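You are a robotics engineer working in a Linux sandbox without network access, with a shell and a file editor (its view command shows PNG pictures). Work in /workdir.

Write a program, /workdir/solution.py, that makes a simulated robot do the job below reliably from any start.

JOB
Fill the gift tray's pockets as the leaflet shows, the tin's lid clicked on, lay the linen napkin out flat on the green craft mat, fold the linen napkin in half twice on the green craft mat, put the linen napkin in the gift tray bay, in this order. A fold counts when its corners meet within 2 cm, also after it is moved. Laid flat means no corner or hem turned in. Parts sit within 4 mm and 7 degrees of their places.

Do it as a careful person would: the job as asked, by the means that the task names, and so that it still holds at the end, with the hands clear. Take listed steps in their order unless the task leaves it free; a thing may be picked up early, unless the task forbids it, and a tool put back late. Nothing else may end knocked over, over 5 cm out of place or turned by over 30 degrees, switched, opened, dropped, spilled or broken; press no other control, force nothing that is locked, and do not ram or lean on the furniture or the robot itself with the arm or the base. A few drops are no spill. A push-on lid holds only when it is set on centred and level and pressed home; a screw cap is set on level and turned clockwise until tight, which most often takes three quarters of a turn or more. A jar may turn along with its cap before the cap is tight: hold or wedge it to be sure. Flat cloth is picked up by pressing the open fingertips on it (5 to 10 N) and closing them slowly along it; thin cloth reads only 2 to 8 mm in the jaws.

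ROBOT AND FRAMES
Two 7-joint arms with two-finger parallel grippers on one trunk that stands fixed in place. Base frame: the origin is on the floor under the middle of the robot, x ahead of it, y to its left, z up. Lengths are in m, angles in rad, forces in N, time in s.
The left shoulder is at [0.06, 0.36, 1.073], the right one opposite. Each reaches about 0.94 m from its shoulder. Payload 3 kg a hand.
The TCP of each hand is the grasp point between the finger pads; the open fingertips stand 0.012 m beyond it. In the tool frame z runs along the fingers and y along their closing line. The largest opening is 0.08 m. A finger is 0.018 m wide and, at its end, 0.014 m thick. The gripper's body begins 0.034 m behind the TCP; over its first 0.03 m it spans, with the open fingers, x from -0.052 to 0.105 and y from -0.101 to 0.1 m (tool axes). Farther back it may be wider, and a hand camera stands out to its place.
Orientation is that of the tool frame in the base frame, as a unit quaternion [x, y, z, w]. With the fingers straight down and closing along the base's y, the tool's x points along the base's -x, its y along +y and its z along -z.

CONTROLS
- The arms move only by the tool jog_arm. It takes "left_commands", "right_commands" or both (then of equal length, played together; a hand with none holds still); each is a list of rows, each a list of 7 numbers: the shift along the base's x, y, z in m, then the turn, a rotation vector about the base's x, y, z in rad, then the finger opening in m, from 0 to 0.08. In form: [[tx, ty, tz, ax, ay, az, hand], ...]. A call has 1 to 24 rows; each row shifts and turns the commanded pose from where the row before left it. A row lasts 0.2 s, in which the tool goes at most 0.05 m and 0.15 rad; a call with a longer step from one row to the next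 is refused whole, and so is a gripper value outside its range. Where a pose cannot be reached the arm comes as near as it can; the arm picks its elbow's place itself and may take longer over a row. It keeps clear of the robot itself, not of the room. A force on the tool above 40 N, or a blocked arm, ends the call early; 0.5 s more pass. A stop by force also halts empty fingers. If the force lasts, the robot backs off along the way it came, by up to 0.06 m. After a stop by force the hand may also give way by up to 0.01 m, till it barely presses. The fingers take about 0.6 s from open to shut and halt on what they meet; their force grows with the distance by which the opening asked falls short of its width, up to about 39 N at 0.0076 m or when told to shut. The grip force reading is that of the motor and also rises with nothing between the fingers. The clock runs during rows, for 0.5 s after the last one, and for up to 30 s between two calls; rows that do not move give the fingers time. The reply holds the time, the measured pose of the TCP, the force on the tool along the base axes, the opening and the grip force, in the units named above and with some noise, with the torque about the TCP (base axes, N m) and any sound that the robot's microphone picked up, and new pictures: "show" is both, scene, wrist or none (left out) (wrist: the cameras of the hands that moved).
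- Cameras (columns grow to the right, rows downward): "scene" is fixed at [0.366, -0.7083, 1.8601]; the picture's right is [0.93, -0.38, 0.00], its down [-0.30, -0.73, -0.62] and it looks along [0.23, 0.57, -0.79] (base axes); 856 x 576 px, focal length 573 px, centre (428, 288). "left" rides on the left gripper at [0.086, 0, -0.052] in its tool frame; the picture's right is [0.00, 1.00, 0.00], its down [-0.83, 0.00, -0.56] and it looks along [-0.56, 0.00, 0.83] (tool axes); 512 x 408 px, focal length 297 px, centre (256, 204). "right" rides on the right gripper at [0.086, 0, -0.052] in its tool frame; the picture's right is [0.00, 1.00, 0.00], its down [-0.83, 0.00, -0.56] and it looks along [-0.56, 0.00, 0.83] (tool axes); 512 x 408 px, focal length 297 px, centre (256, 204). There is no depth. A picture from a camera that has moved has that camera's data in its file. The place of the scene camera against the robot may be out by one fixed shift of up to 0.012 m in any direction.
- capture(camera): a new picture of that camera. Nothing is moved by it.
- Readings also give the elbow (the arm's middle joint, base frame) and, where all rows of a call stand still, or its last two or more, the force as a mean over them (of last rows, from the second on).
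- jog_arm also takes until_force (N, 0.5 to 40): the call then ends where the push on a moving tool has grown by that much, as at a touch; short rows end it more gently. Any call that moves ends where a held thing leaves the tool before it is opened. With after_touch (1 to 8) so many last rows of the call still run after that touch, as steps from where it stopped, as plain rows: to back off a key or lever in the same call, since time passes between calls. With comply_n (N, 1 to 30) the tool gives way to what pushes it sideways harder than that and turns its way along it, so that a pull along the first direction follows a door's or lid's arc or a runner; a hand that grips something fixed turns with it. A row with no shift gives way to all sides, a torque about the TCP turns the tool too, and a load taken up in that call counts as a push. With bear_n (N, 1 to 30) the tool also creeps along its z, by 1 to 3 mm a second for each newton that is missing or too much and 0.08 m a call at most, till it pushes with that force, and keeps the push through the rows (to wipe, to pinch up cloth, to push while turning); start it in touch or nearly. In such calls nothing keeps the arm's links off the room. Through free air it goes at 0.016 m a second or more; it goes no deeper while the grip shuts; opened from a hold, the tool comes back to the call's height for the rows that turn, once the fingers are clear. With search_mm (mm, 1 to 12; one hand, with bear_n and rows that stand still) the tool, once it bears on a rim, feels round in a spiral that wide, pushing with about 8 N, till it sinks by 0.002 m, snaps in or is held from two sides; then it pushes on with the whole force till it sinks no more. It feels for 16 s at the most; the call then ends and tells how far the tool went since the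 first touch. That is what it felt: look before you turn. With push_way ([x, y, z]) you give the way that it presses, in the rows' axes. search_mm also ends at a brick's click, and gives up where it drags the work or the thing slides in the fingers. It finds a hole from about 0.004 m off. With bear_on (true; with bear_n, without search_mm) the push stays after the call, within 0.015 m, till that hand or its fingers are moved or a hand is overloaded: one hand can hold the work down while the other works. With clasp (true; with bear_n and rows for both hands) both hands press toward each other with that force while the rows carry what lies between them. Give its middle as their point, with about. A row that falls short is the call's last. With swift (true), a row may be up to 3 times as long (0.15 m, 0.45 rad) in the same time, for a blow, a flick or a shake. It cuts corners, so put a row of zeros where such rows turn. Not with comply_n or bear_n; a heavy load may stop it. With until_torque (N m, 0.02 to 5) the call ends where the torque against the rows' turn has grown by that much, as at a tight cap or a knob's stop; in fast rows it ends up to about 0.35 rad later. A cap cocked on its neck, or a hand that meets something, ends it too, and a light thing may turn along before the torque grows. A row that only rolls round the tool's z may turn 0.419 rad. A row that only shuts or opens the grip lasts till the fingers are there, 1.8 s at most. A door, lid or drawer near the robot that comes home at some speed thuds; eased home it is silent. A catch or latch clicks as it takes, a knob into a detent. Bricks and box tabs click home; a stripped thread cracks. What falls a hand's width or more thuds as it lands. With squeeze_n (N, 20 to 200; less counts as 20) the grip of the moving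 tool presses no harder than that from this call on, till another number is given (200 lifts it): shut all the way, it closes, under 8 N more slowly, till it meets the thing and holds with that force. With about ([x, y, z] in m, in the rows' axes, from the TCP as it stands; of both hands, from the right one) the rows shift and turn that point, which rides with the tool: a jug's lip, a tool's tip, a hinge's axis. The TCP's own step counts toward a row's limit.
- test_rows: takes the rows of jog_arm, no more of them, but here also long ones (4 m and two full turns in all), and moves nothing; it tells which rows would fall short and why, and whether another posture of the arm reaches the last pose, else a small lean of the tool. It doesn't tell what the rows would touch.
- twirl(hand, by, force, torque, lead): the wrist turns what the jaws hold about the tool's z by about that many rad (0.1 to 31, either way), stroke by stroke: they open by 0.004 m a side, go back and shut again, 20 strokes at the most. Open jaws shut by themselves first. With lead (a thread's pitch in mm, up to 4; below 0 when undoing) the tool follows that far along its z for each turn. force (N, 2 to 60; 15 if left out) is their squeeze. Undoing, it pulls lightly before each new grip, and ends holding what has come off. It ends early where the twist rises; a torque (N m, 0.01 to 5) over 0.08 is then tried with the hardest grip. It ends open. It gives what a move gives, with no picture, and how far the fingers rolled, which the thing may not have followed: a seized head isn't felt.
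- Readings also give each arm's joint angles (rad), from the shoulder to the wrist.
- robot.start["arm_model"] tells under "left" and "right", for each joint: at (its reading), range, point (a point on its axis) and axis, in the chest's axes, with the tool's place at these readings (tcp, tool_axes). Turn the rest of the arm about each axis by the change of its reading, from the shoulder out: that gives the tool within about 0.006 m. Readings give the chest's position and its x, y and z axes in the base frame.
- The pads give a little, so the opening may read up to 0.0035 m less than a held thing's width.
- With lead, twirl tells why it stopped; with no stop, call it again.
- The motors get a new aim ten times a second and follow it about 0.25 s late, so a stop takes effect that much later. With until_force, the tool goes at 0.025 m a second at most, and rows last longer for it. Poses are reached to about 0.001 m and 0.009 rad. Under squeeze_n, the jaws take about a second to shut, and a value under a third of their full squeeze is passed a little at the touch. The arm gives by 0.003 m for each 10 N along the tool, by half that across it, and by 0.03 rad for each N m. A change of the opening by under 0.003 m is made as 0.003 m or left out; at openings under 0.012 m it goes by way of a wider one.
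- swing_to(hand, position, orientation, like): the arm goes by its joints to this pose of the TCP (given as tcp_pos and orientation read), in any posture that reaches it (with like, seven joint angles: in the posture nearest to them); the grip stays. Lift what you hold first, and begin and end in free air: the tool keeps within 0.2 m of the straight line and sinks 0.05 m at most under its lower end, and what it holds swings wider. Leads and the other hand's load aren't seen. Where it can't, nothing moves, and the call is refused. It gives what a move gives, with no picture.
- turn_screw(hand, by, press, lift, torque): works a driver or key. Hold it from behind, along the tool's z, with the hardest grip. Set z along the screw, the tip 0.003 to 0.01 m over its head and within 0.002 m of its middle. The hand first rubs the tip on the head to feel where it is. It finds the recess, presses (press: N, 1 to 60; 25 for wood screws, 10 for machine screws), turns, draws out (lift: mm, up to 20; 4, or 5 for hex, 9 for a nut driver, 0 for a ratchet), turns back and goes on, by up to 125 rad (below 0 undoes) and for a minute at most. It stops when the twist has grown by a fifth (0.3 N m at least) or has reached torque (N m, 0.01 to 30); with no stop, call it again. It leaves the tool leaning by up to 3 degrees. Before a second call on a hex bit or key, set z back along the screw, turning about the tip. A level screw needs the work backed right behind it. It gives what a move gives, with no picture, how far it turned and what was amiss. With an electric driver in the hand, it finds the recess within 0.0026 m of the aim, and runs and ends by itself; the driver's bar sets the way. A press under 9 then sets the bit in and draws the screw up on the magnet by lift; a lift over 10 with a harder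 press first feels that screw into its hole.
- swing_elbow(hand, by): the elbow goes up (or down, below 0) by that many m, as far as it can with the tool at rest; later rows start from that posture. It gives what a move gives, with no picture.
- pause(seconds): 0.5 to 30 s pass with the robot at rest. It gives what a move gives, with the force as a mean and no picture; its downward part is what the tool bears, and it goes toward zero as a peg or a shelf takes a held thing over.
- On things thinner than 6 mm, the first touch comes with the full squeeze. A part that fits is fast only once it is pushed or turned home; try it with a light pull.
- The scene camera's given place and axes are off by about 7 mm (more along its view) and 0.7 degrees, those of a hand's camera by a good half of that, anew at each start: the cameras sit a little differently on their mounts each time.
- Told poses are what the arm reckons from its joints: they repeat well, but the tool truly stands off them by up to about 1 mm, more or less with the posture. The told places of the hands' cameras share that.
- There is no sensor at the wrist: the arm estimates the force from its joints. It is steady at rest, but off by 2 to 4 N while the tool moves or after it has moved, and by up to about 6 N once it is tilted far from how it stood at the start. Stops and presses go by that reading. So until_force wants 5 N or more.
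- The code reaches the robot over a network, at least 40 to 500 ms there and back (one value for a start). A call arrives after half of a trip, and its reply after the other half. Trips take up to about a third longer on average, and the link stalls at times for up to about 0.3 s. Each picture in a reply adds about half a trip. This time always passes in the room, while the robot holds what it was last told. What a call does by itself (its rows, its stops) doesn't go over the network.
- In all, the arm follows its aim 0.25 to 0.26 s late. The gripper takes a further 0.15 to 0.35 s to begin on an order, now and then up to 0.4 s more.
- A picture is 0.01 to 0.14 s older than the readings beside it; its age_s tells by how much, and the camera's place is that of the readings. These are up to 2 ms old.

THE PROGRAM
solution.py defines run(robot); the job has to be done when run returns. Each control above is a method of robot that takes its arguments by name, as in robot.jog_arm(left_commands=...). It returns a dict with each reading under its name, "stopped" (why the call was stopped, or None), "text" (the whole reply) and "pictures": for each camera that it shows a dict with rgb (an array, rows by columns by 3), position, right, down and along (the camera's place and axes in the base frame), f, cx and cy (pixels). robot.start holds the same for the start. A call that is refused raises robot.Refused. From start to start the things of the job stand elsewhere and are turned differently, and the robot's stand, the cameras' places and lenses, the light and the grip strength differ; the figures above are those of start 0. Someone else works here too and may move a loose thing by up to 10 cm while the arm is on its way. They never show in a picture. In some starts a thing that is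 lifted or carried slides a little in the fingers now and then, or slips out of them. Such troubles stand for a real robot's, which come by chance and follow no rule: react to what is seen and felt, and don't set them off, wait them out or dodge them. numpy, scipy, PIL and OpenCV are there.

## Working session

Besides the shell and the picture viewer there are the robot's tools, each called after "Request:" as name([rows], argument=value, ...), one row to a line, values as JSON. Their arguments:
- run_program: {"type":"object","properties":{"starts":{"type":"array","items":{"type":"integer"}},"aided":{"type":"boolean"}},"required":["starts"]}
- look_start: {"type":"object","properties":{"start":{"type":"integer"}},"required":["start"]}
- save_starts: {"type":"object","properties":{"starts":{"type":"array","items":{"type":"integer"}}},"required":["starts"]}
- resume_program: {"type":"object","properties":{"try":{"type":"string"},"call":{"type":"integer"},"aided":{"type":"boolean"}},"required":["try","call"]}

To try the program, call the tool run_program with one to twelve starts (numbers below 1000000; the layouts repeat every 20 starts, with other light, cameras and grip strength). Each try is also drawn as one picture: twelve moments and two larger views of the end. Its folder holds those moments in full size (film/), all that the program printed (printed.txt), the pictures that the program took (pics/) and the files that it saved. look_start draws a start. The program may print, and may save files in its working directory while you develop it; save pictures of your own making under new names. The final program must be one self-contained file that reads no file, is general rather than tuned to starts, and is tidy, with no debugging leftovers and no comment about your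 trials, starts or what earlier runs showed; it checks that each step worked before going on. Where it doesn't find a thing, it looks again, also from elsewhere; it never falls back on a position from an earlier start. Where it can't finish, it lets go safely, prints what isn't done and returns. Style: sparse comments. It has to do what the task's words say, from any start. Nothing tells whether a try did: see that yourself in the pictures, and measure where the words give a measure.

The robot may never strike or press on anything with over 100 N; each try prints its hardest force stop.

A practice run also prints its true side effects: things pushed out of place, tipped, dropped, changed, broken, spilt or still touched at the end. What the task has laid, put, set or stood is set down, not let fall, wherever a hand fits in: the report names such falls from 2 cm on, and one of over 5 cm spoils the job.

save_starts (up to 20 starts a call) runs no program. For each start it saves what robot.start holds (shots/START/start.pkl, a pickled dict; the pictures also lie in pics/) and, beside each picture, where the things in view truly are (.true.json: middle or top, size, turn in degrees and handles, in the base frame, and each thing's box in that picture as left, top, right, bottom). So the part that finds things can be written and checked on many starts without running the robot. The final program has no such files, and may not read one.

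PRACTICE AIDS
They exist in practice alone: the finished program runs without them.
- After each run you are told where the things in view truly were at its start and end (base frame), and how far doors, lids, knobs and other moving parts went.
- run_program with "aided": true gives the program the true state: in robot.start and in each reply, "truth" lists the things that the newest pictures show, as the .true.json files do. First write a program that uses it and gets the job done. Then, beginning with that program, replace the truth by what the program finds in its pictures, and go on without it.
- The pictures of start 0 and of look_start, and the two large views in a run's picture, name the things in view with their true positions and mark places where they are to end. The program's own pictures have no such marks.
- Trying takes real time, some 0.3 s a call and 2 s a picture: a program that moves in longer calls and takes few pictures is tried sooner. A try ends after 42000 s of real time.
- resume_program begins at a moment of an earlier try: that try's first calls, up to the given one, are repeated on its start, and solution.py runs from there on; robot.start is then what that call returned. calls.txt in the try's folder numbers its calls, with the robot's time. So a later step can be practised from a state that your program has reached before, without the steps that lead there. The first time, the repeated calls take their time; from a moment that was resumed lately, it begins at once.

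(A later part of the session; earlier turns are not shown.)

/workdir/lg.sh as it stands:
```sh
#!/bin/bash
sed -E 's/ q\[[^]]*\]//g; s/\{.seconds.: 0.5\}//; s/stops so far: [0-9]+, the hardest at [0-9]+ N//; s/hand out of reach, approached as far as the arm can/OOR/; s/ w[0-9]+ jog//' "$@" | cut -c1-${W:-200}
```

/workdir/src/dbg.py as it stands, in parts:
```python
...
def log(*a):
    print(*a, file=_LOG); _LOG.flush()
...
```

View /workdir/v/a.png

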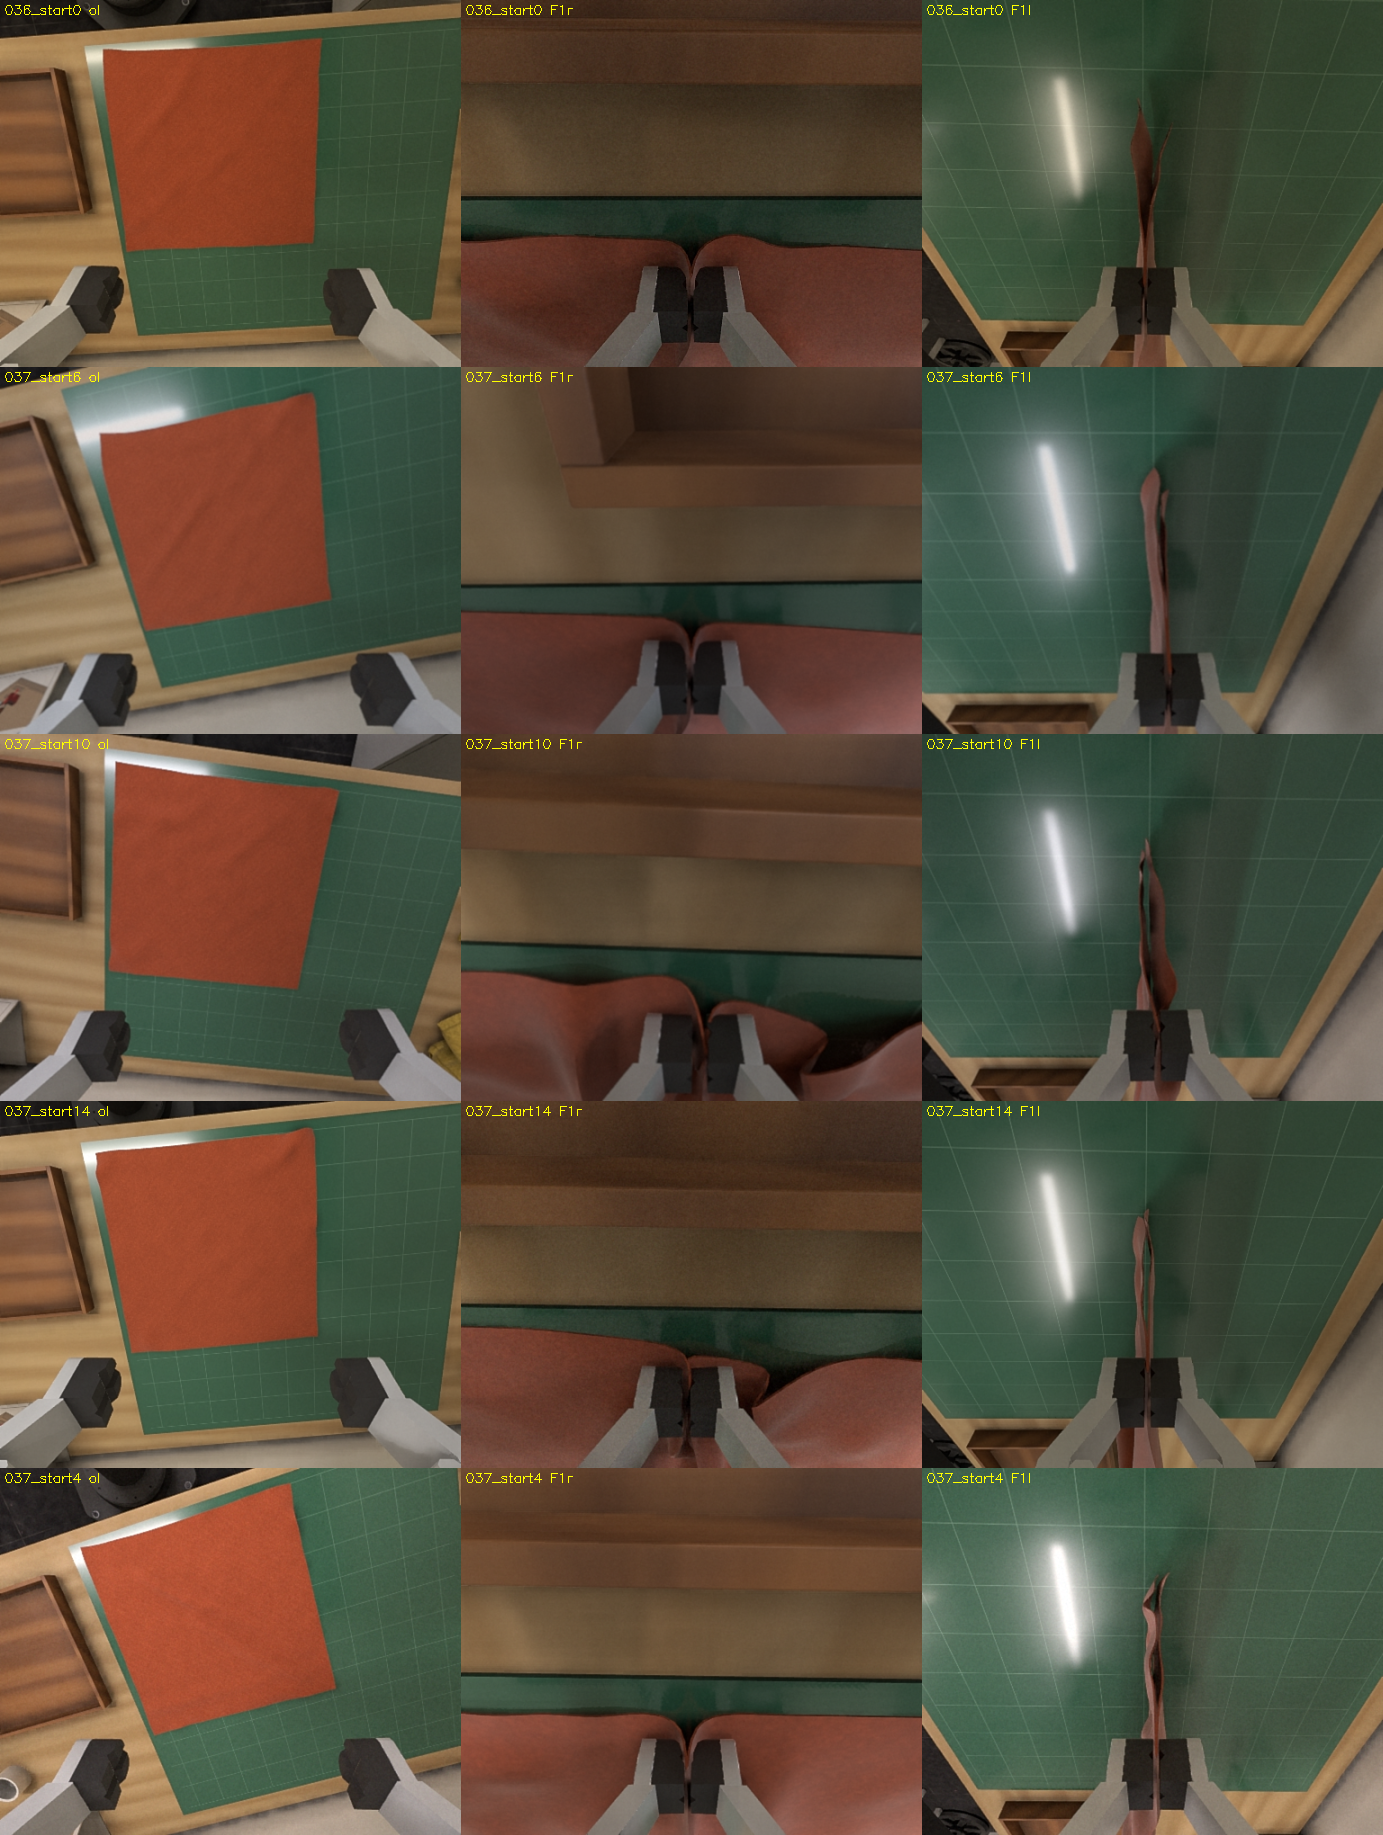

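```bash
cd /workdir; for r in 037_start10 037_start14 037_start4 037_start5; do echo == $r; awk '/^## F1/{p=1} p{print; n++} n>9{exit}' runs/$r/log.txt | W=260 ./lg.sh; done; grep -h "flat?" runs/037_start{3,9,13,0}/log.txt | cut -c1-200; head -c 1500 runs/037_start14/calls.txt
```

```text
== 037_start10
## F1
185 t325.3  L [0.5044, 0.5817, 0.8132] F[-0.3, 0.0, -0.7] g0.06 0.0N
186 t328.5  R [0.5054, 0.1992, 0.8132] F[0.5, 1.9, -0.3] g0.0604 0.1N
187 t330.5  L [0.5032, 0.5411, 0.7714] F[-0.8, -1.0, -1.2] g0.06 0.0N R [0.5045, 0.2392, 0.7711] F[1.4, 0.2, 0.7] g0.0604 0.0N
188 t334.1 {'squeeze_n': 200} L [0.5043, 0.5407, 0.7557] F[0.4, -1.3, 3.7] g0.0023 23.2N R [0.5064, 0.2411, 0.7563] F[1.6, 1.5, 4.9] g0.0049 4.3N
189 pic right [[0.642, 0.22, 0.743], [0.398, 0.222, 0.746], [0.361, 0.556, 0.743], [0.641, 0.558, 0.743]] 0.8 0.771
190 pic left [[0.642, 0.22, 0.743], [0.398, 0.222, 0.746], [0.361, 0.556, 0.743], [0.641, 0.558, 0.743]] 0.8 0.771
191 t336.3  L [0.5043, 0.5409, 0.7807] F[-0.1, -0.4, -3.1] g0.0023 23.0N R [0.5067, 0.242, 0.7809] F[1.6, 0.2, -1.1] g0.0023 22.6N
192 t339.2  L [0.6381, 0.5546, 0.9209] F[-1.1, -0.1, -0.3] g0.0023 23.0N R [0.6378, 0.2563, 0.9213] F[1.5, 0.5, -0.4] g0.0023 23.0N
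193 pic left [[0.649, 0.242, 0.76], [0.646, 0.245, 0.777], [0.629, 0.563, 0.758], [0.633, 0.578, 0.774]] 0.09 0.925
== 037_start14
## F1
129 t227.8  L [0.5021, 0.4789, 0.8139] F[-0.5, -1.7, 1.5] g0.06 0.0N
130 t230.8  R [0.5033, 0.1015, 0.8133] F[0.1, -1.9, 0.1] g0.0605 0.0N
131 t232.2  L [0.5023, 0.439, 0.7713] F[-0.3, 0.1, 0.8] g0.06 0.1N R [0.5044, 0.1412, 0.7713] F[0.8, -0.3, -0.2] g0.0605 0.0N
132 t236.3 {'squeeze_n': 200} L [0.5033, 0.4393, 0.756] F[0.2, -1.8, 4.8] g0.002 27.6N R [0.5048, 0.1401, 0.7556] F[0.5, 0.2, 4.2] g0.0027 7.9N
133 pic right [[0.636, 0.113, 0.743], [0.391, 0.122, 0.743], [0.359, 0.451, 0.743], [0.648, 0.449, 0.745]] 0.82 0.767
134 pic left [[0.636, 0.113, 0.743], [0.391, 0.122, 0.743], [0.359, 0.451, 0.743], [0.648, 0.449, 0.745]] 0.82 0.767
135 t238.0  L [0.5028, 0.4389, 0.7808] F[0.1, -2.3, 0.7] g0.002 27.0N R [0.5047, 0.1395, 0.7807] F[0.3, -0.3, -1.5] g0.0027 7.8N
136 t240.8  L [0.6372, 0.452, 0.921] F[-0.4, -0.2, -0.7] g0.002 27.2N R [0.6372, 0.1526, 0.9216] F[-0.3, -0.4, 0.4] g0.0027 7.7N
137 pic left [[0.647, 0.125, 0.776], [0.615, 0.153, 0.785], [0.629, 0.454, 0.759], [0.637, 0.459, 0.756]] 0.1 0.929
== 037_start4
## F1
188 t319.8  L [0.5513, 0.3771, 0.8129] F[1.4, -2.0, -1.7] g0.06 0.0N
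189 t323.6  R [0.5496, -0.0003, 0.8138] F[0.7, -1.1, 0.6] g0.0596 0.1N
190 t325.6  L [0.5512, 0.3363, 0.7715] F[2.4, -1.5, -0.1] g0.06 0.1N R [0.5482, 0.0404, 0.7717] F[-0.2, -0.8, 0.5] g0.0596 0.0N
191 t329.2 {'squeeze_n': 200} L [0.5517, 0.3369, 0.7553] F[0.8, -1.2, 3.8] g0.002 22.9N R [0.548, 0.0412, 0.7561] F[1.1, -0.4, 5.0] g0.002 22.6N
192 pic right [[0.402, 0.024, 0.743], [0.693, 0.02, 0.743], [0.695, 0.356, 0.748], [0.412, 0.358, 0.743]] 0.86 0.767
193 pic left [[0.402, 0.024, 0.743], [0.693, 0.02, 0.743], [0.695, 0.356, 0.748], [0.412, 0.358, 0.743]] 0.86 0.766
194 t330.6  L [0.5529, 0.337, 0.78] F[1.3, -1.0, 0.0] g0.002 23.2N R [0.5485, 0.0414, 0.7818] F[0.1, 0.1, 1.2] g0.002 22.9N
195 t333.4  L [0.6426, 0.3521, 0.9214] F[1.2, -1.5, -0.4] g0.002 23.3N R [0.642, 0.056, 0.9223] F[0.4, 0.6, 1.0] g0.002 23.5N
196 pic left [[0.63, 0.041, 0.757], [0.646, 0.037, 0.758], [0.656, 0.37, 0.759], [0.647, 0.368, 0.76]] 0.09 0.926
== 037_start5
## F1
300 t530.1  L [0.5049, 0.4807, 0.8133] F[-0.5, -2.6, 1.2] g0.0597 0.1N 
301 t533.2  R [0.5033, 0.0995, 0.8142] F[0.1, 0.6, -0.5] g0.0599 0.1N 
302 t534.5  L [0.505, 0.4409, 0.7714] F[-1.3, -0.6, 0.1] g0.0597 0.0N R [0.5043, 0.1393, 0.773] F[1.6, -0.2, -0.4] g0.0599 0.0N 
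303 t538.2 {'squeeze_n': 200} L [0.5041, 0.4403, 0.7559] F[-0.6, -0.7, 6.2] g0.0022 37.8N R [0.5044, 0.1403, 0.7558] F[0.3, 1.3, 4.1] g0.0019 38.2N 
304 pic right [[0.357, 0.461, 0.743], [0.637, 0.46, 0.743], [0.652, 0.124, 0.743], [0.361, 0.125, 0.744]] 0.87 0.765
305 pic left [[0.357, 0.461, 0.743], [0.637, 0.46, 0.743], [0.652, 0.124, 0.743], [0.361, 0.125, 0.744]] 0.87 0.765
306 t540.1  L [0.5038, 0.4403, 0.7806] F[0.2, -1.1, -0.4] g0.0022 37.2N R [0.5043, 0.1399, 0.7799] F[0.9, 0.6, -2.2] g0.0019 38.0N 
307 t543.1  L [0.6371, 0.4536, 0.9214] F[-1.6, -1.6, 0.7] g0.0022 38.4N R [0.6373, 0.1526, 0.921] F[-1.0, 0.2, -1.2] g0.0019 37.7N 
308 pic left [[0.573, 0.465, 0.776], [0.637, 0.475, 0.778], [0.647, 0.141, 0.755], [0.63, 0.138, 0.759]] 0.14 0.924
flat? [0.3199 0.3294 0.33   0.3229] skew 0.0260 dent 0.0079 blunt 0.0055 area 0.946 [-0.0051  0.005   0.3234 -0.0206  0.3225  0.3094 -0.      0.3248]
flat? [0.3312 0.329  0.3367 0.333 ] skew 0.0029 dent 0.0056 blunt 0.0052 area 0.987 [ 0.0015  0.0039  0.3304 -0.0029  0.3345  0.3337  0.0015  0.3351]
flat? [0.3315 0.3289 0.3366 0.3332] skew 0.0031 dent 0.0055 blunt 0.0053 area 0.987 [ 0.0016  0.0035  0.3304 -0.0033  0.3347  0.3333  0.0015  0.335 ]
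flat? [0.3315 0.3295 0.3363 0.3333] skew 0.0022 dent 0.0055 blunt 0.0050 area 0.988 [ 0.0019  0.0033  0.3314 -0.0023  0.3349  0.334   0.0016  0.3348]
flat? [0.3048 0.3359 0.3375 0.2901] skew -0.0045 dent 0.0236 blunt 0.0155 area 0.896 [-0.0185  0.0104  0.3172  0.0235  0.2678  0.3573 -0.0192  0.3152]
flat? [0.3318 0.3275 0.3317 0.3336] skew 0.0142 dent 0.0097 blunt 0.0136 area 0.976 [ 0.0064  0.0064  0.3339  0.0012  0.3321  0.3329 -0.0015  0.3381]
flat? [0.3317 0.3286 0.3327 0.3329] skew 0.0117 dent 0.0093 blunt 0.0135 area 0.979 [ 0.0042  0.0065  0.3327  0.0004  0.3322  0.3331 -0.0007  0.3382]
flat? [0.3326 0.3296 0.3324 0.3319] skew 0.0106 dent 0.0099 blunt 0.0142 area 0.979 [ 0.0032  0.0055  0.3327  0.0004  0.3317  0.3328 -0.0003  0.3381]
flat? [0.2789 0.3262 0.3413 0.2989] skew 0.0369 dent 0.0227 blunt 0.0152 area 0.846 [-0.0172  0.0624  0.2914 -0.0433  0.3326  0.2955  0.0364  0.3362]
flat? [0.3347 0.3278 0.3335 0.3313] skew 0.0070 dent 0.0102 blunt 0.0130 area 0.977 [-0.0041  0.009   0.3235 -0.0041  0.3342  0.3293  0.0032  0.3437]
flat? [0.3366 0.3279 0.3331 0.3317] skew 0.0048 dent 0.0095 blunt 0.0129 area 0.981 [ 0.0003  0.0053  0.3281 -0.0011  0.3348  0.332   0.0033  0.3419]
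flat? [0.3361 0.3287 0.3336 0.3314] skew 0.0058 dent 0.0094 blunt 0.0131 area 0.982 [ 0.001   0.0057  0.3297 -0.0006  0.3345  0.333   0.0032  0.3418]
flat? [0.2899 0.3259 0.2793 0.2855] skew 0.0094 dent 0.0315 blunt 0.0112 area 0.778 [-0.0162  0.0018  0.3096 -0.0098  0.2978  0.2692  0.013   0.2902]
flat? [0.2892 0.3143 0.2652 0.3221] skew -0.0139 dent 0.0067 blunt 0.0025 area 0.792 [0.0234 0.0303 0.3357 0.0655 0.3293 0.3306 0.0074 0.319 ]
flat? [0.2893 0.3144 0.2664 0.3216] skew -0.0256 dent 0.0076 blunt 0.0022 area 0.791 [0.036  0.0234 0.3463 0.074  0.3337 0.3402 0.0134 0.3118]
flat? [0.2886 0.3071 0.2701 0.3231] skew -0.0189 dent 0.0093 blunt 0.0029 area 0.787 [0.0454 0.0304 0.3493 0.0743 0.3397 0.3442 0.0177 0.3177]
1 2.0 s jog_arm
2 3.6 s jog_arm
3 3.7 s capture
4 7.4 s jog_arm
5 7.5 s capture
6 10.2 s jog_arm
7 10.3 s capture
8 12.6 s jog_arm
9 12.7 s capture
10 14.6 s jog_arm
11 14.8 s capture
12 17.0 s jog_arm
13 17.1 s capture
14 19.8 s jog_arm
15 22.8 s jog_arm
16 22.9 s capture
17 26.0 s jog_arm
18 26.1 s capture
19 29.3 s jog_arm
20 29.4 s capture
21 32.2 s jog_arm
22 34.0 s jog_arm
23 35.4 s jog_arm
24 35.5 s capture
25 38.0 s jog_arm
26 38.1 s capture
27 40.1 s jog_arm
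28 42.9 s jog_arm
29 49.9 s jog_arm
30 51.9 s jog_arm
31 54.3 s jog_arm
32 57.3 s jog_arm
33 60.7 s jog_arm
34 61.5 s jog_arm
35 64.9 s jog_arm
36 65.0 s capture
37 67.3 s jog_arm
38 67.5 s capture
39 69.9 s jog_arm
40 70.0 s capture
41 72.3 s jog_arm
42 72.4 s capture
43 74.1 s jog_arm
44 74.2 s capture
45 78.1 s jog_arm
46 81.1 s jog_arm
47 83.1 s jog_arm
48 86.3 s jog_arm
49 86.4 s capture
50 88.7 s jog_arm
51 88.8 s capture
52 90.4 s jog_arm
53 90.5 s capture
54 93.5 s jog_arm
55 93.5 s capture
56 95.2 s jog_arm
57 95.3 s capture
58 99.2 s jog_arm
59 101.2 s jog_arm
60 103.2 s jog_arm
61 108.7 s jog_arm
62 110.1 s jog_arm
63 113.1 s jog_arm
64 113.2 s capture
65 114.8 s jog_arm
66 114.9 s capture
67 116.6 s jog_arm
68 116.7 s capture
69 120.6 s jog_arm
70 122.0 s jog_arm
71 122.1 s capture
72 123.6 s jog_arm
73 123.7 s capture
74 125.4 s jog_arm
75 125.5 s capture
76 129.5 s jog_arm
77 131.0 s jog_arm
78 131.1 s capture
79 132.6 s jog_arm
80 132.7 s capture
81 134.3 s jog_arm
82 134.4 s capture
83 140.0 s jog
```

```bash
cd /workdir; cat > an8.py <<'E'
import glob,re
n=0;tot={}
for f in sorted(glob.glob('runs/03[2-7]*/log.txt')):
    tag=''
    L=open(f).read().splitlines()
    for i,l in enumerate(L):
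        if l.startswith('## '): tag=l[3:]
        if "'squeeze_n': 200" in l:
            for h,g,F in re.findall(r'([LR]) \[[^]]*\] F\[[^]]*\] g([0-9.]+) ([0-9.]+)N',l):
                g=float(g);F=float(F)
                if g<0.012:
                    tot[tag]=tot.get(tag,0)+1
                    if F<18:
                        nxt=[re.findall(h+r' \[[^]]*\] F\[[^]]*\] g([0-9.]+) ([0-9.]+)N',x) for x in L[i+1:i+8]]
                        print(f[5:-8],tag,l.split()[0],h,g,F,[x[0] for x in nxt if x][:3])
print(tot)
E
python3 an8.py
```

```text
034_start4 B2 67 R 0.0 16.6 [('0.0', '16.6')]
035_start0 grab 29 L 0.0021 7.6 [('0.0021', '8.1'), ('0.002', '7.3'), ('0.002', '7.0')]
035_start1 grab 166 L 0.0072 14.2 [('0.0032', '37.7'), ('0.0032', '38.3'), ('0.0032', '37.9')]
035_start10 tip right 42 R 0.0 17.8 [('0.0749', '0.0'), ('0.0802', '0.0'), ('0.0802', '0.1')]
035_start10 tip right 54 R 0.0 17.7 [('0.0756', '0.0'), ('0.0794', '0.0'), ('0.0794', '0.0')]
035_start10 tip right 78 R 0.0 17.6 [('0.0749', '0.0'), ('0.0498', '0.0'), ('0.0498', '0.0')]
035_start11 grab 28 L 0.0 17.8 [('0.0034', '6.6'), ('0.0034', '7.0'), ('0.0034', '6.7')]
035_start11 grab 29 L 0.0034 6.6 [('0.0034', '7.0'), ('0.0034', '6.7'), ('0.0034', '6.7')]
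035_start13 grab 29 L 0.0028 6.8 [('0.0028', '7.0'), ('0.0028', '7.2'), ('0.0028', '6.8')]
035_start13 B 214 R 0.0016 2.3 [('0.0024', '4.7'), ('0.0008', '0.0')]
035_start3 grab 28 L 0.0019 5.4 [('0.0019', '5.4'), ('0.0019', '5.0'), ('0.0019', '4.9')]
035_start3 grab 153 L 0.0044 3.2 [('0.003', '28.0'), ('0.003', '28.2'), ('0.003', '28.4')]
035_start4 grab 28 L 0.0 17.9 [('0.0032', '6.7'), ('0.0032', '6.8'), ('0.0032', '6.5')]
035_start4 grab 29 L 0.0032 6.7 [('0.0032', '6.8'), ('0.0032', '6.5'), ('0.0028', '6.6')]
035_start5 grab 86 L 0.0019 6.4 [('0.0019', '6.7'), ('0.0019', '6.1'), ('0.0019', '6.1')]
035_start6 grab 33 L 0.0037 8.0 [('0.0037', '8.2'), ('0.0037', '7.3'), ('0.0035', '7.1')]
035_start6 B 75 R 0.0018 4.6 [('0.0018', '3.7'), ('0.0028', '6.1')]
035_start6 F1 91 R 0.0021 15.3 [('0.0021', '14.9'), ('0.0021', '15.1'), ('0.0021', '15.7')]
035_start8 grab 29 L 0.002 8.6 [('0.002', '8.6'), ('0.002', '8.6'), ('0.002', '8.6')]
035_start8 F1 108 R 0.0039 7.8 [('0.0035', '5.9'), ('0.0035', '5.9'), ('0.0035', '5.7')]
035_start8 F2 129 R 0.002 8.7 [('0.002', '8.1'), ('0.002', '7.9'), ('0.002', '8.3')]
035_start9 grab 29 L 0.0032 12.7 [('0.0032', '12.1'), ('0.0032', '12.1'), ('0.0032', '12.7')]
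035_start9 grab 182 L 0.0046 15.2 [('0.0036', '42.1'), ('0.0036', '42.5'), ('0.0036', '41.7')]
035_start9 B 226 R 0.0018 5.3 [('0.0018', '5.4'), ('0.002', '5.2')]
036_start0 F2 245 R 0.0039 4.2 [('0.0022', '39.1'), ('0.0022', '39.4'), ('0.0022', '39.0')]
036_start10 F1 165 L 0.0027 2.6 [('0.0023', '23.1'), ('0.0023', '22.6'), ('0.0023', '23.2')]
036_start10 F1 165 R 0.003 4.3 [('0.0027', '2.7'), ('0.0027', '2.6'), ('0.0027', '3.2')]
036_start10 F2 186 L 0.0023 3.9 [('0.0023', '3.8'), ('0.0023', '3.7'), ('0.0023', '3.3')]
036_start10 F2 186 R 0.0042 6.0 [('0.0042', '5.9'), ('0.0042', '5.8'), ('0.0046', '6.0')]
036_start10 T 206 L 0.0027 5.9 [('0.0027', '5.7'), ('0.0027', '6.1'), ('0.0027', '5.1')]
036_start13 grab 29 L 0.0028 6.9 [('0.0028', '6.3'), ('0.0028', '7.1'), ('0.0028', '6.6')]
036_start14 F1 220 L 0.0025 4.5 [('0.0025', '4.5'), ('0.0025', '3.8'), ('0.0025', '4.0')]
036_start14 F1 220 R 0.0025 5.1 [('0.0022', '4.9'), ('0.0022', '4.1'), ('0.0025', '4.8')]
036_start3 grab 149 L 0.0019 4.7 [('0.0019', '4.6'), ('0.0019', '4.8'), ('0.0019', '5.5')]
036_start3 tip left 176 L 0.0026 7.5 [('0.0026', '7.7'), ('0.0026', '7.8'), ('0.0026', '8.3')]
036_start4 F1 121 L 0.0024 3.5 [('0.0024', '3.3'), ('0.0024', '3.2'), ('0.0024', '3.7')]
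036_start4 F1 121 R 0.0048 6.2 [('0.002', '22.9'), ('0.002', '22.8'), ('0.0024', '22.6')]
036_start4 F2 142 L 0.0024 2.6 [('0.0024', '2.6'), ('0.0024', '3.3'), ('0.0024', '3.2')]
036_start5 grab 29 L 0.0032 11.6 [('0.0032', '10.4'), ('0.0032', '11.4'), ('0.003', '10.8')]
036_start5 grab 86 L 0.0022 3.5 [('0.0019', '38.5'), ('0.0019', '38.3'), ('0.0019', '38.1')]
036_start6 F1 105 L 0.0023 8.0 [('0.0023', '7.6'), ('0.0023', '7.6'), ('0.0023', '7.6')]
036_start6 F1 105 R 0.0023 11.1 [('0.0023', '10.7'), ('0.0023', '11.1'), ('0.0023', '10.9')]
036_start6 F2 126 R 0.003 11.4 [('0.003', '11.3'), ('0.003', '11.6'), ('0.0032', '11.8')]
036_start6 T 146 L 0.0028 6.1 [('0.0028', '6.0'), ('0.003', '5.9'), ('0.0028', '5.6')]
036_start8 grab 151 L 0.0027 11.4 [('0.0027', '11.1'), ('0.0027', '10.8'), ('0.0027', '10.9')]
036_start8 B 230 R 0.002 4.9 [('0.002', '4.7')]
036_start8 F2 274 R 0.0035 10.6 [('0.0035', '10.8'), ('0.0035', '11.0'), ('0.0035', '11.0')]
036_start8 T 294 L 0.0047 7.9 [('0.0047', '7.4'), ('0.0047', '7.9'), ('0.0047', '7.8')]
036_start9 grab 29 L 0.0032 11.9 [('0.0032', '12.5'), ('0.0032', '12.8'), ('0.0032', '12.0')]
036_start9 F1 94 L 0.0023 9.7 [('0.0023', '9.5'), ('0.0023', '9.1'), ('0.0023', '9.3')]
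036_start9 F2 115 L 0.0038 10.1 [('0.0036', '10.4'), ('0.0036', '10.6'), ('0.0038', '10.4')]
036_start9 F2 115 R 0.0042 7.8 [('0.004', '8.3'), ('0.004', '8.8'), ('0.004', '8.6')]
036_start9 T 135 L 0.0021 5.6 [('0.0021', '5.1'), ('0.0021', '5.9'), ('0.0021', '5.1')]
037_start0 grab 29 L 0.0035 13.1 [('0.0035', '13.1'), ('0.0033', '12.2'), ('0.0029', '10.8')]
037_start0 tip right 108 R 0.0023 10.0 [('0.0023', '10.1'), ('0.0023', '10.1')]
037_start1 F1 120 L 0.0024 3.8 [('0.0024', '3.8'), ('0.0024', '4.8'), ('0.0024', '3.9')]
037_start1 X 141 L 0.0032 8.9 [('0.0792', '0.1'), ('0.0796', '0.0'), ('0.0796', '0.0')]
037_start1 X 141 R 0.004 9.1 [('0.08', '0.0'), ('0.08', '0.0'), ('0.08', '0.1')]
037_start1 X 153 L 0.004 4.5 [('0.0792', '0.2'), ('0.08', '0.1'), ('0.08', '0.1')]
037_start1 X 153 R 0.0044 12.0 [('0.0796', '0.0'), ('0.08', '0.1'), ('0.08', '0.1')]
037_start1 X 164 L 0.0032 17.1 [('0.0792', '0.1'), ('0.08', '0.0'), ('0.08', '0.1')]
037_start1 X 164 R 0.0044 9.9 [('0.0796', '0.0'), ('0.08', '0.1'), ('0.08', '0.0')]
037_start1 F2 175 L 0.0036 8.2 [('0.0032', '7.8'), ('0.0032', '7.6'), ('0.0036', '8.8')]
037_start1 F2 175 R 0.0044 11.8 [('0.004', '11.2'), ('0.004', '10.7'), ('0.0044', '11.7')]
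037_start1 T 199 L 0.0036 9.8 [('0.0036', '9.6'), ('0.0036', '9.3'), ('0.0036', '9.2')]
037_start10 grab 28 L 0.0019 4.0 [('0.0019', '4.2'), ('0.0019', '4.1'), ('0.0019', '4.6')]
037_start10 F1 188 R 0.0049 4.3 [('0.0023', '22.6'), ('0.0023', '23.0'), ('0.0023', '22.9')]
037_start10 X 211 L 0.0061 4.9 [('0.0783', '0.1'), ('0.0794', '0.1'), ('0.0794', '0.0')]
037_start10 X 222 L 0.0034 8.1 [('0.0787', '0.1'), ('0.0798', '0.1'), ('0.0798', '0.1')]
037_start10 X 233 L 0.0042 2.4 [('0.0787', '0.1'), ('0.0794', '0.1'), ('0.0794', '0.0')]
037_start10 X 233 R 0.0068 9.9 [('0.0794', '0.2'), ('0.0798', '0.1'), ('0.0798', '0.1')]
037_start10 F2 244 L 0.0049 4.4 [('0.003', '22.8'), ('0.003', '23.2'), ('0.003', '23.0')]
037_start10 F2 244 R 0.0053 3.1 [('0.0049', '2.1'), ('0.0049', '2.6'), ('0.0053', '2.5')]
037_start10 T 268 L 0.0042 4.0 [('0.0038', '3.7'), ('0.0038', '3.4'), ('0.0038', '3.3')]
037_start11 grab 28 L 0.0 0.1 [('0.0028', '22.8'), ('0.0028', '22.9'), ('0.0028', '23.2')]
037_start11 grab 101 L 0.0034 4.7 [('0.0031', '3.8'), ('0.0031', '3.8'), ('0.0031', '3.7')]
037_start11 tip right 189 R 0.0025 3.4 [('0.0025', '3.3'), ('0.0025', '3.6')]
037_start11 F1 255 L 0.0025 2.8 [('0.0025', '2.3'), ('0.0025', '2.8'), ('0.0025', '2.7')]
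037_start11 X 277 L 0.0031 3.2 [('0.0781', '0.1'), ('0.0797', '0.0'), ('0.0797', '0.1')]
037_start11 X 277 R 0.0037 3.2 [('0.079', '0.0'), ('0.0797', '0.1'), ('0.0797', '0.1')]
037_start11 X 288 L 0.0034 6.6 [('0.0794', '0.2'), ('0.08', '0.1'), ('0.08', '0.0')]
037_start11 X 300 L 0.0056 3.7 [('0.0787', '0.0'), ('0.08', '0.0'), ('0.08', '0.0')]
037_start11 X 300 R 0.0074 3.6 [('0.0787', '0.1'), ('0.0797', '0.0'), ('0.0797', '0.1')]
037_start11 F2 311 R 0.0053 4.8 [('0.0025', '23.1'), ('0.0025', '23.2'), ('0.0028', '22.7')]
037_start11 T 335 L 0.0034 7.7 [('0.0034', '7.2'), ('0.0034', '7.5'), ('0.0034', '7.0')]
037_start13 grab 28 L 0.0 0.2 [('0.0028', '6.4'), ('0.0028', '5.5'), ('0.0028', '5.5')]
037_start13 grab 29 L 0.0028 6.4 [('0.0028', '5.5'), ('0.0028', '5.5'), ('0.0028', '5.9')]
037_start13 grab 160 L 0.0044 4.5 [('0.0024', '30.1'), ('0.0024', '30.0'), ('0.0024', '30.3')]
037_start14 grab 29 L 0.0032 7.8 [('0.0032', '7.2'), ('0.003', '7.2'), ('0.003', '7.3')]
037_start14 B 108 R 0.0025 5.1 [('0.003', '6.4')]
037_start14 F1 132 R 0.0027 7.9 [('0.0027', '7.8'), ('0.0027', '7.7'), ('0.0027', '8.1')]
037_start14 X 153 R 0.0037 7.5 [('0.0798', '0.0'), ('0.08', '0.2'), ('0.08', '0.0')]
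037_start14 X 164 L 0.0053 7.2 [('0.079', '0.0'), ('0.08', '0.0'), ('0.08', '0.0')]
037_start14 X 175 L 0.0035 8.2 [('0.0793', '0.1'), ('0.0795', '0.1'), ('0.0795', '0.0')]
037_start14 X 175 R 0.0037 8.3 [('0.0793', '0.0'), ('0.0795', '0.1'), ('0.0795', '0.1')]
037_start14 F2 187 L 0.005 5.1 [('0.003', '26.8'), ('0.003', '26.9'), ('0.003', '26.9')]
037_start14 F2 187 R 0.004 10.5 [('0.004', '9.9'), ('0.004', '9.7'), ('0.004', '9.8')]
037_start14 T 211 L 0.0037 10.5 [('0.0037', '10.5'), ('0.0037', '10.9'), ('0.0037', '10.4')]
037_start3 grab 28 L 0.0019 4.7 [('0.0019', '5.0'), ('0.0019', '5.2'), ('0.0019', '5.3')]
037_start4 grab 29 L 0.0024 4.8 [('0.0024', '4.5'), ('0.0024', '4.8'), ('0.0024', '4.5')]
037_start4 grab 115 L 0.004 4.7 [('0.0036', '4.0'), ('0.0036', '3.8'), ('0.0036', '4.0')]
037_start4 X 213 R 0.0044 7.5 [('0.0792', '0.1'), ('0.0796', '0.1'), ('0.0796', '0.0')]
037_start4 T 270 L 0.004 4.6 [('0.004', '5.0'), ('0.004', '4.3'), ('0.004', '3.9')]
037_start5 B 77 R 0.0024 6.6 [('0.0024', '7.4')]
037_start5 X 324 L 0.0062 4.7 [('0.0794', '0.0'), ('0.0799', '0.2'), ('0.0799', '0.1')]
037_start5 X 324 R 0.003 7.8 [('0.0797', '0.0'), ('0.0799', '0.0'), ('0.0799', '0.0')]
037_start5 X 335 L 0.0032 11.3 [('0.0797', '0.2'), ('0.0799', '0.2'), ('0.0799', '0.1')]
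037_start5 X 335 R 0.0032 9.5 [('0.0794', '0.1'), ('0.0797', '0.1'), ('0.0797', '0.1')]
037_start5 X 347 L 0.0041 5.7 [('0.0788', '0.1'), ('0.0797', '0.0'), ('0.0797', '0.1')]
037_start5 X 347 R 0.0041 10.3 [('0.0794', '0.0'), ('0.0799', '0.1'), ('0.0799', '0.0')]
037_start5 F2 359 L 0.0038 5.1 [('0.003', '37.7'), ('0.003', '38.3'), ('0.003', '38.0')]
037_start5 F2 359 R 0.0041 13.3 [('0.0038', '12.5'), ('0.0038', '13.3'), ('0.0041', '13.8')]
037_start5 T 383 L 0.0041 12.6 [('0.0041', '12.2'), ('0.0041', '12.6'), ('0.0041', '12.4')]
037_start6 grab 28 L 0.0023 6.0 [('0.0023', '5.8'), ('0.0023', '5.2'), ('0.0021', '5.0')]
037_start6 X 129 L 0.0048 7.4 [('0.0796', '0.1'), ('0.08', '0.0'), ('0.08', '0.0')]
037_start6 X 129 R 0.0044 4.8 [('0.0791', '0.0'), ('0.0798', '0.0'), ('0.0798', '0.0')]
037_start6 X 140 R 0.0039 8.1 [('0.0794', '0.1'), ('0.08', '0.1'), ('0.08', '0.2')]
037_start6 F2 163 R 0.003 6.1 [('0.003', '5.1'), ('0.003', '5.9'), ('0.003', '5.6')]
037_start8 grab 29 L 0.0027 10.6 [('0.0027', '11.2'), ('0.0023', '10.6'), ('0.0023', '10.0')]
037_start8 F1 116 L 0.0023 6.2 [('0.0023', '6.4'), ('0.0023', '5.8'), ('0.0023', '5.9')]
037_start8 F1 116 R 0.0023 4.7 [('0.0023', '5.0'), ('0.0023', '4.4'), ('0.0023', '5.6')]
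037_start8 X 137 R 0.0031 9.6 [('0.0796', '0.1'), ('0.08', '0.1'), ('0.08', '0.0')]
037_start8 X 148 R 0.0035 5.7 [('0.0796', '0.1'), ('0.08', '0.0'), ('0.08', '0.0')]
037_start8 X 159 L 0.0035 6.9 [('0.0792', '0.0'), ('0.08', '0.2'), ('0.08', '0.1')]
037_start8 X 159 R 0.0039 4.0 [('0.0796', '0.0'), ('0.08', '0.0'), ('0.08', '0.1')]
037_start8 F2 170 R 0.0035 5.1 [('0.0023', '41.3'), ('0.0023', '41.8'), ('0.0023', '42.3')]
037_start9 B 174 R 0.0006 0.1 [('0.0296', '0.0'), ('0.0796', '0.0'), ('0.0796', '0.2')]
037_start9 B 186 R 0.0022 7.1 [('0.0023', '8.0')]
{'P': 2, 'A': 4, 'C': 4, 'B2': 3, 'grab': 73, 'tip right': 75, 'tip left': 72, 'B': 52, 'F1': 34, 'F2': 31, 'T': 16, 'X': 46}
```

```bash
cd /workdir; for f in runs/03[567]*/printed.txt; do echo "$(dirname $f | cut -d/ -f2): $(head -1 $f | sed 's/@.*/@/' | cut -c1-420)"; done
```

```text
035_start0: r18/14 l18/12 ??.?r18/14 l16/13 ...?!B d corner came free; =0.16 r18/16 l18/14 ..B21/10 u85 =0.49 END o the napkin could not be laid flat
035_start1: r16/17 l16/5 .?.?r16/13 l16/13 ?...!B d corner came free; =0.18 !tip right  napkin hangs free; =0.15 END o the napkin could not be laid flat
035_start10: r0/15 r0/14 r0/13 r0/14 !tip right and holds no cloth; =0.18 r11/50 l19/19 ..B15/9 u-161 =0.94 END o the napkin could not be laid flat
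035_start11: r19/14 l19/15 ..B19/14 u85 =0.96 r19/12 l19/20 ???.B19/13 u85 =0.92 END o the napkin could not be laid flat
035_start13: r16/16 l16/10 ....r16/10 l16/12 ..?.!B d corner came free; =0.21 r20/15 l20/15 ..B16/9 u-155 !lay stopped in row 13 (right hand): the held thing lef; =0.17 END o the napkin could not be laid flat
035_start14: r18/17 l18/29 ??....B15/10 u-178 =0.99 r18/18 l18/17 .B18/12 u85 =0.99 END o the napkin could not be laid flat
035_start3: r19/14 l19/14 ...?r22/13 l19/12 ?.B22/12 u85 =0.50 r19/15 l19/9 ....r19/16 l19/14 ?..B19/10 u-165 =0.98 END o the napkin could not be laid flat
035_start4: r16/16 l16/9 ???..B0/25 .B0/26 .B0/23 r16/13 l16/7 ..!B stopped in row 12 (left hand): the held thing left; =0.19 !tip right  napkin hangs free; =0.18 END o the napkin could not be laid flat
035_start5: r16/14 l19/15 .B23/20 u-178 =0.42 r22/14 l19/20 .B16/10 u-178 =0.90 END o the napkin could not be laid flat
035_start6: r18/15 l18/12 .B18/9 u-188 =0.98 @
035_start8: r20/13 l20/14 ??..B16/11 u85 =0.95 @
035_start9: r17/15 l18/15 .....B0/22 .r17/12 l16/6 ..??!B d corner came free; =0.15 r18/19 l17/13 .B18/13 u-188 =0.87 END o the napkin could not be laid flat
036_start0: ~tin ~tin ~matchbox ~matchbox ~vial ~vial filled r18/22 l18/18 .B18/16 u85 =0.95 =1.00 @
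036_start1: ! lid en the fingers; END lid the tray was not found
036_start10: r19/25 l23/45 .?....r19/27 l19/18 .B19/15 u85 =0.98 =0.99 @
036_start11: ! tin  tin has moved; ! tin en the fingers; filled r19/21 l22/58 .??..r19/21 l22/20 ?????r19/21 l19/12 .?.B19/15 u85 =0.45 END o the napkin could not be laid flat
036_start13: r16/25 l16/19 ?.?.??r16/20 l16/20 ?..B20/19 u-155 =0.99 =1.00 =1.00 =1.00 END o the napkin could not be laid flat
036_start14: ~matchbox ~matchbox ~matchbox ~matchbox ~matchbox filled r18/22 l18/16 .B18/15 u85 =0.97 =1.00 @
036_start3: ! cup en the fingers; filled r19/22 l26/18 .B19/12 u85 =0.58 r19/23 l19/15 ?..B19/12 u-164 =0.97 =0.98 =0.99 =0.99 END o the napkin could not be laid flat
036_start4: r16/23 l16/16 .....B16/12 u-197 =0.98 =1.00 @
036_start5: r19/23 l16/11 .B19/15 u-178 =0.36 r19/24 l16/24 ..?..???r19/25 l19/20 ..?...??r19/24 l16/21 ..B0/23 ???.B0/24 !B d corner came free; END o the napkin could not be laid flat
036_start6: r21/22 l18/15 ..B16/13 u85 =0.96 =1.00 @
036_start8: ~tin ~tin ~cup ~cup filled r20/23 l16/16 ......B20/9 u-190 =0.98 =1.00 @
036_start9: r17/21 l17/17 .B17/13 u-188 =0.98 =1.00 @
037_start0: r18/22 l16/15 .??.?r23/21 l18/16 ..???r18/22 l18/18 .?..?..B18/28 u-183 =0.80 =0.81 =0.80 =0.80 END o the napkin could not be laid flat
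037_start1: r16/6 l0/16 l16/19 ?..B16/15 u-197 =0.98 =1.00 @
037_start10: r23/25 l23/34 .B15/13 u85 =0.54 r19/24 l19/10 ??....B15/11 u85 =0.97 =0.99 @
037_start11: r19/21 l19/14 ...B19/15 u85 =0.55 r15/17 l19/20 ...???r25/10 l19/15 .?.B19/19 u85 =0.98 =0.97 @
037_start13: r16/25 l16/3 ?.???r16/21 l16/21 ..B23/23 u-155 =0.47 r16/22 l20/18 ..B20/17 u-155 =0.76 END o the napkin could not be laid flat
037_start14: r18/22 l18/17 ......B25/23 u-178 =0.98 =0.99 @
037_start3: r19/23 l22/51 ....?r22/24 l19/19 .B19/17 u85 =0.97 =1.00 =1.00 =1.00 r19/22 l19/16 ....B19/12 u85 =0.34 END o the napkin could not be laid flat
037_start4: r16/25 l16/18 ?..?.B16/18 u85 =0.50 r23/36 l16/19 ..B16/16 u-197 =0.98 =0.98 @
037_start5: r19/24 l16/16 ..B23/14 u85 !lay stopped in row 1 (left hand): the force on the too; r19/27 l16/5 .?...r19/21 l16/18 .?.???r22/22 l16/16 .B19/17 u-178 =0.93 =0.98 @
037_start6: r21/9 l18/14 ??.B18/23 u-188 =0.82 =0.99 @
037_start8: r16/25 l20/15 ?..B20/25 u-190 =0.87 =0.98 =0.99 @
037_start9: r18/23 l18/35 .?..B17/17 u-188 =0.91 =0.99 =0.99 =0.99 r20/20 l18/15 .B5/25 .B22/24 u-188 =0.86 =0.98 =0.99 =0.99 END o the napkin could not be laid flat
```

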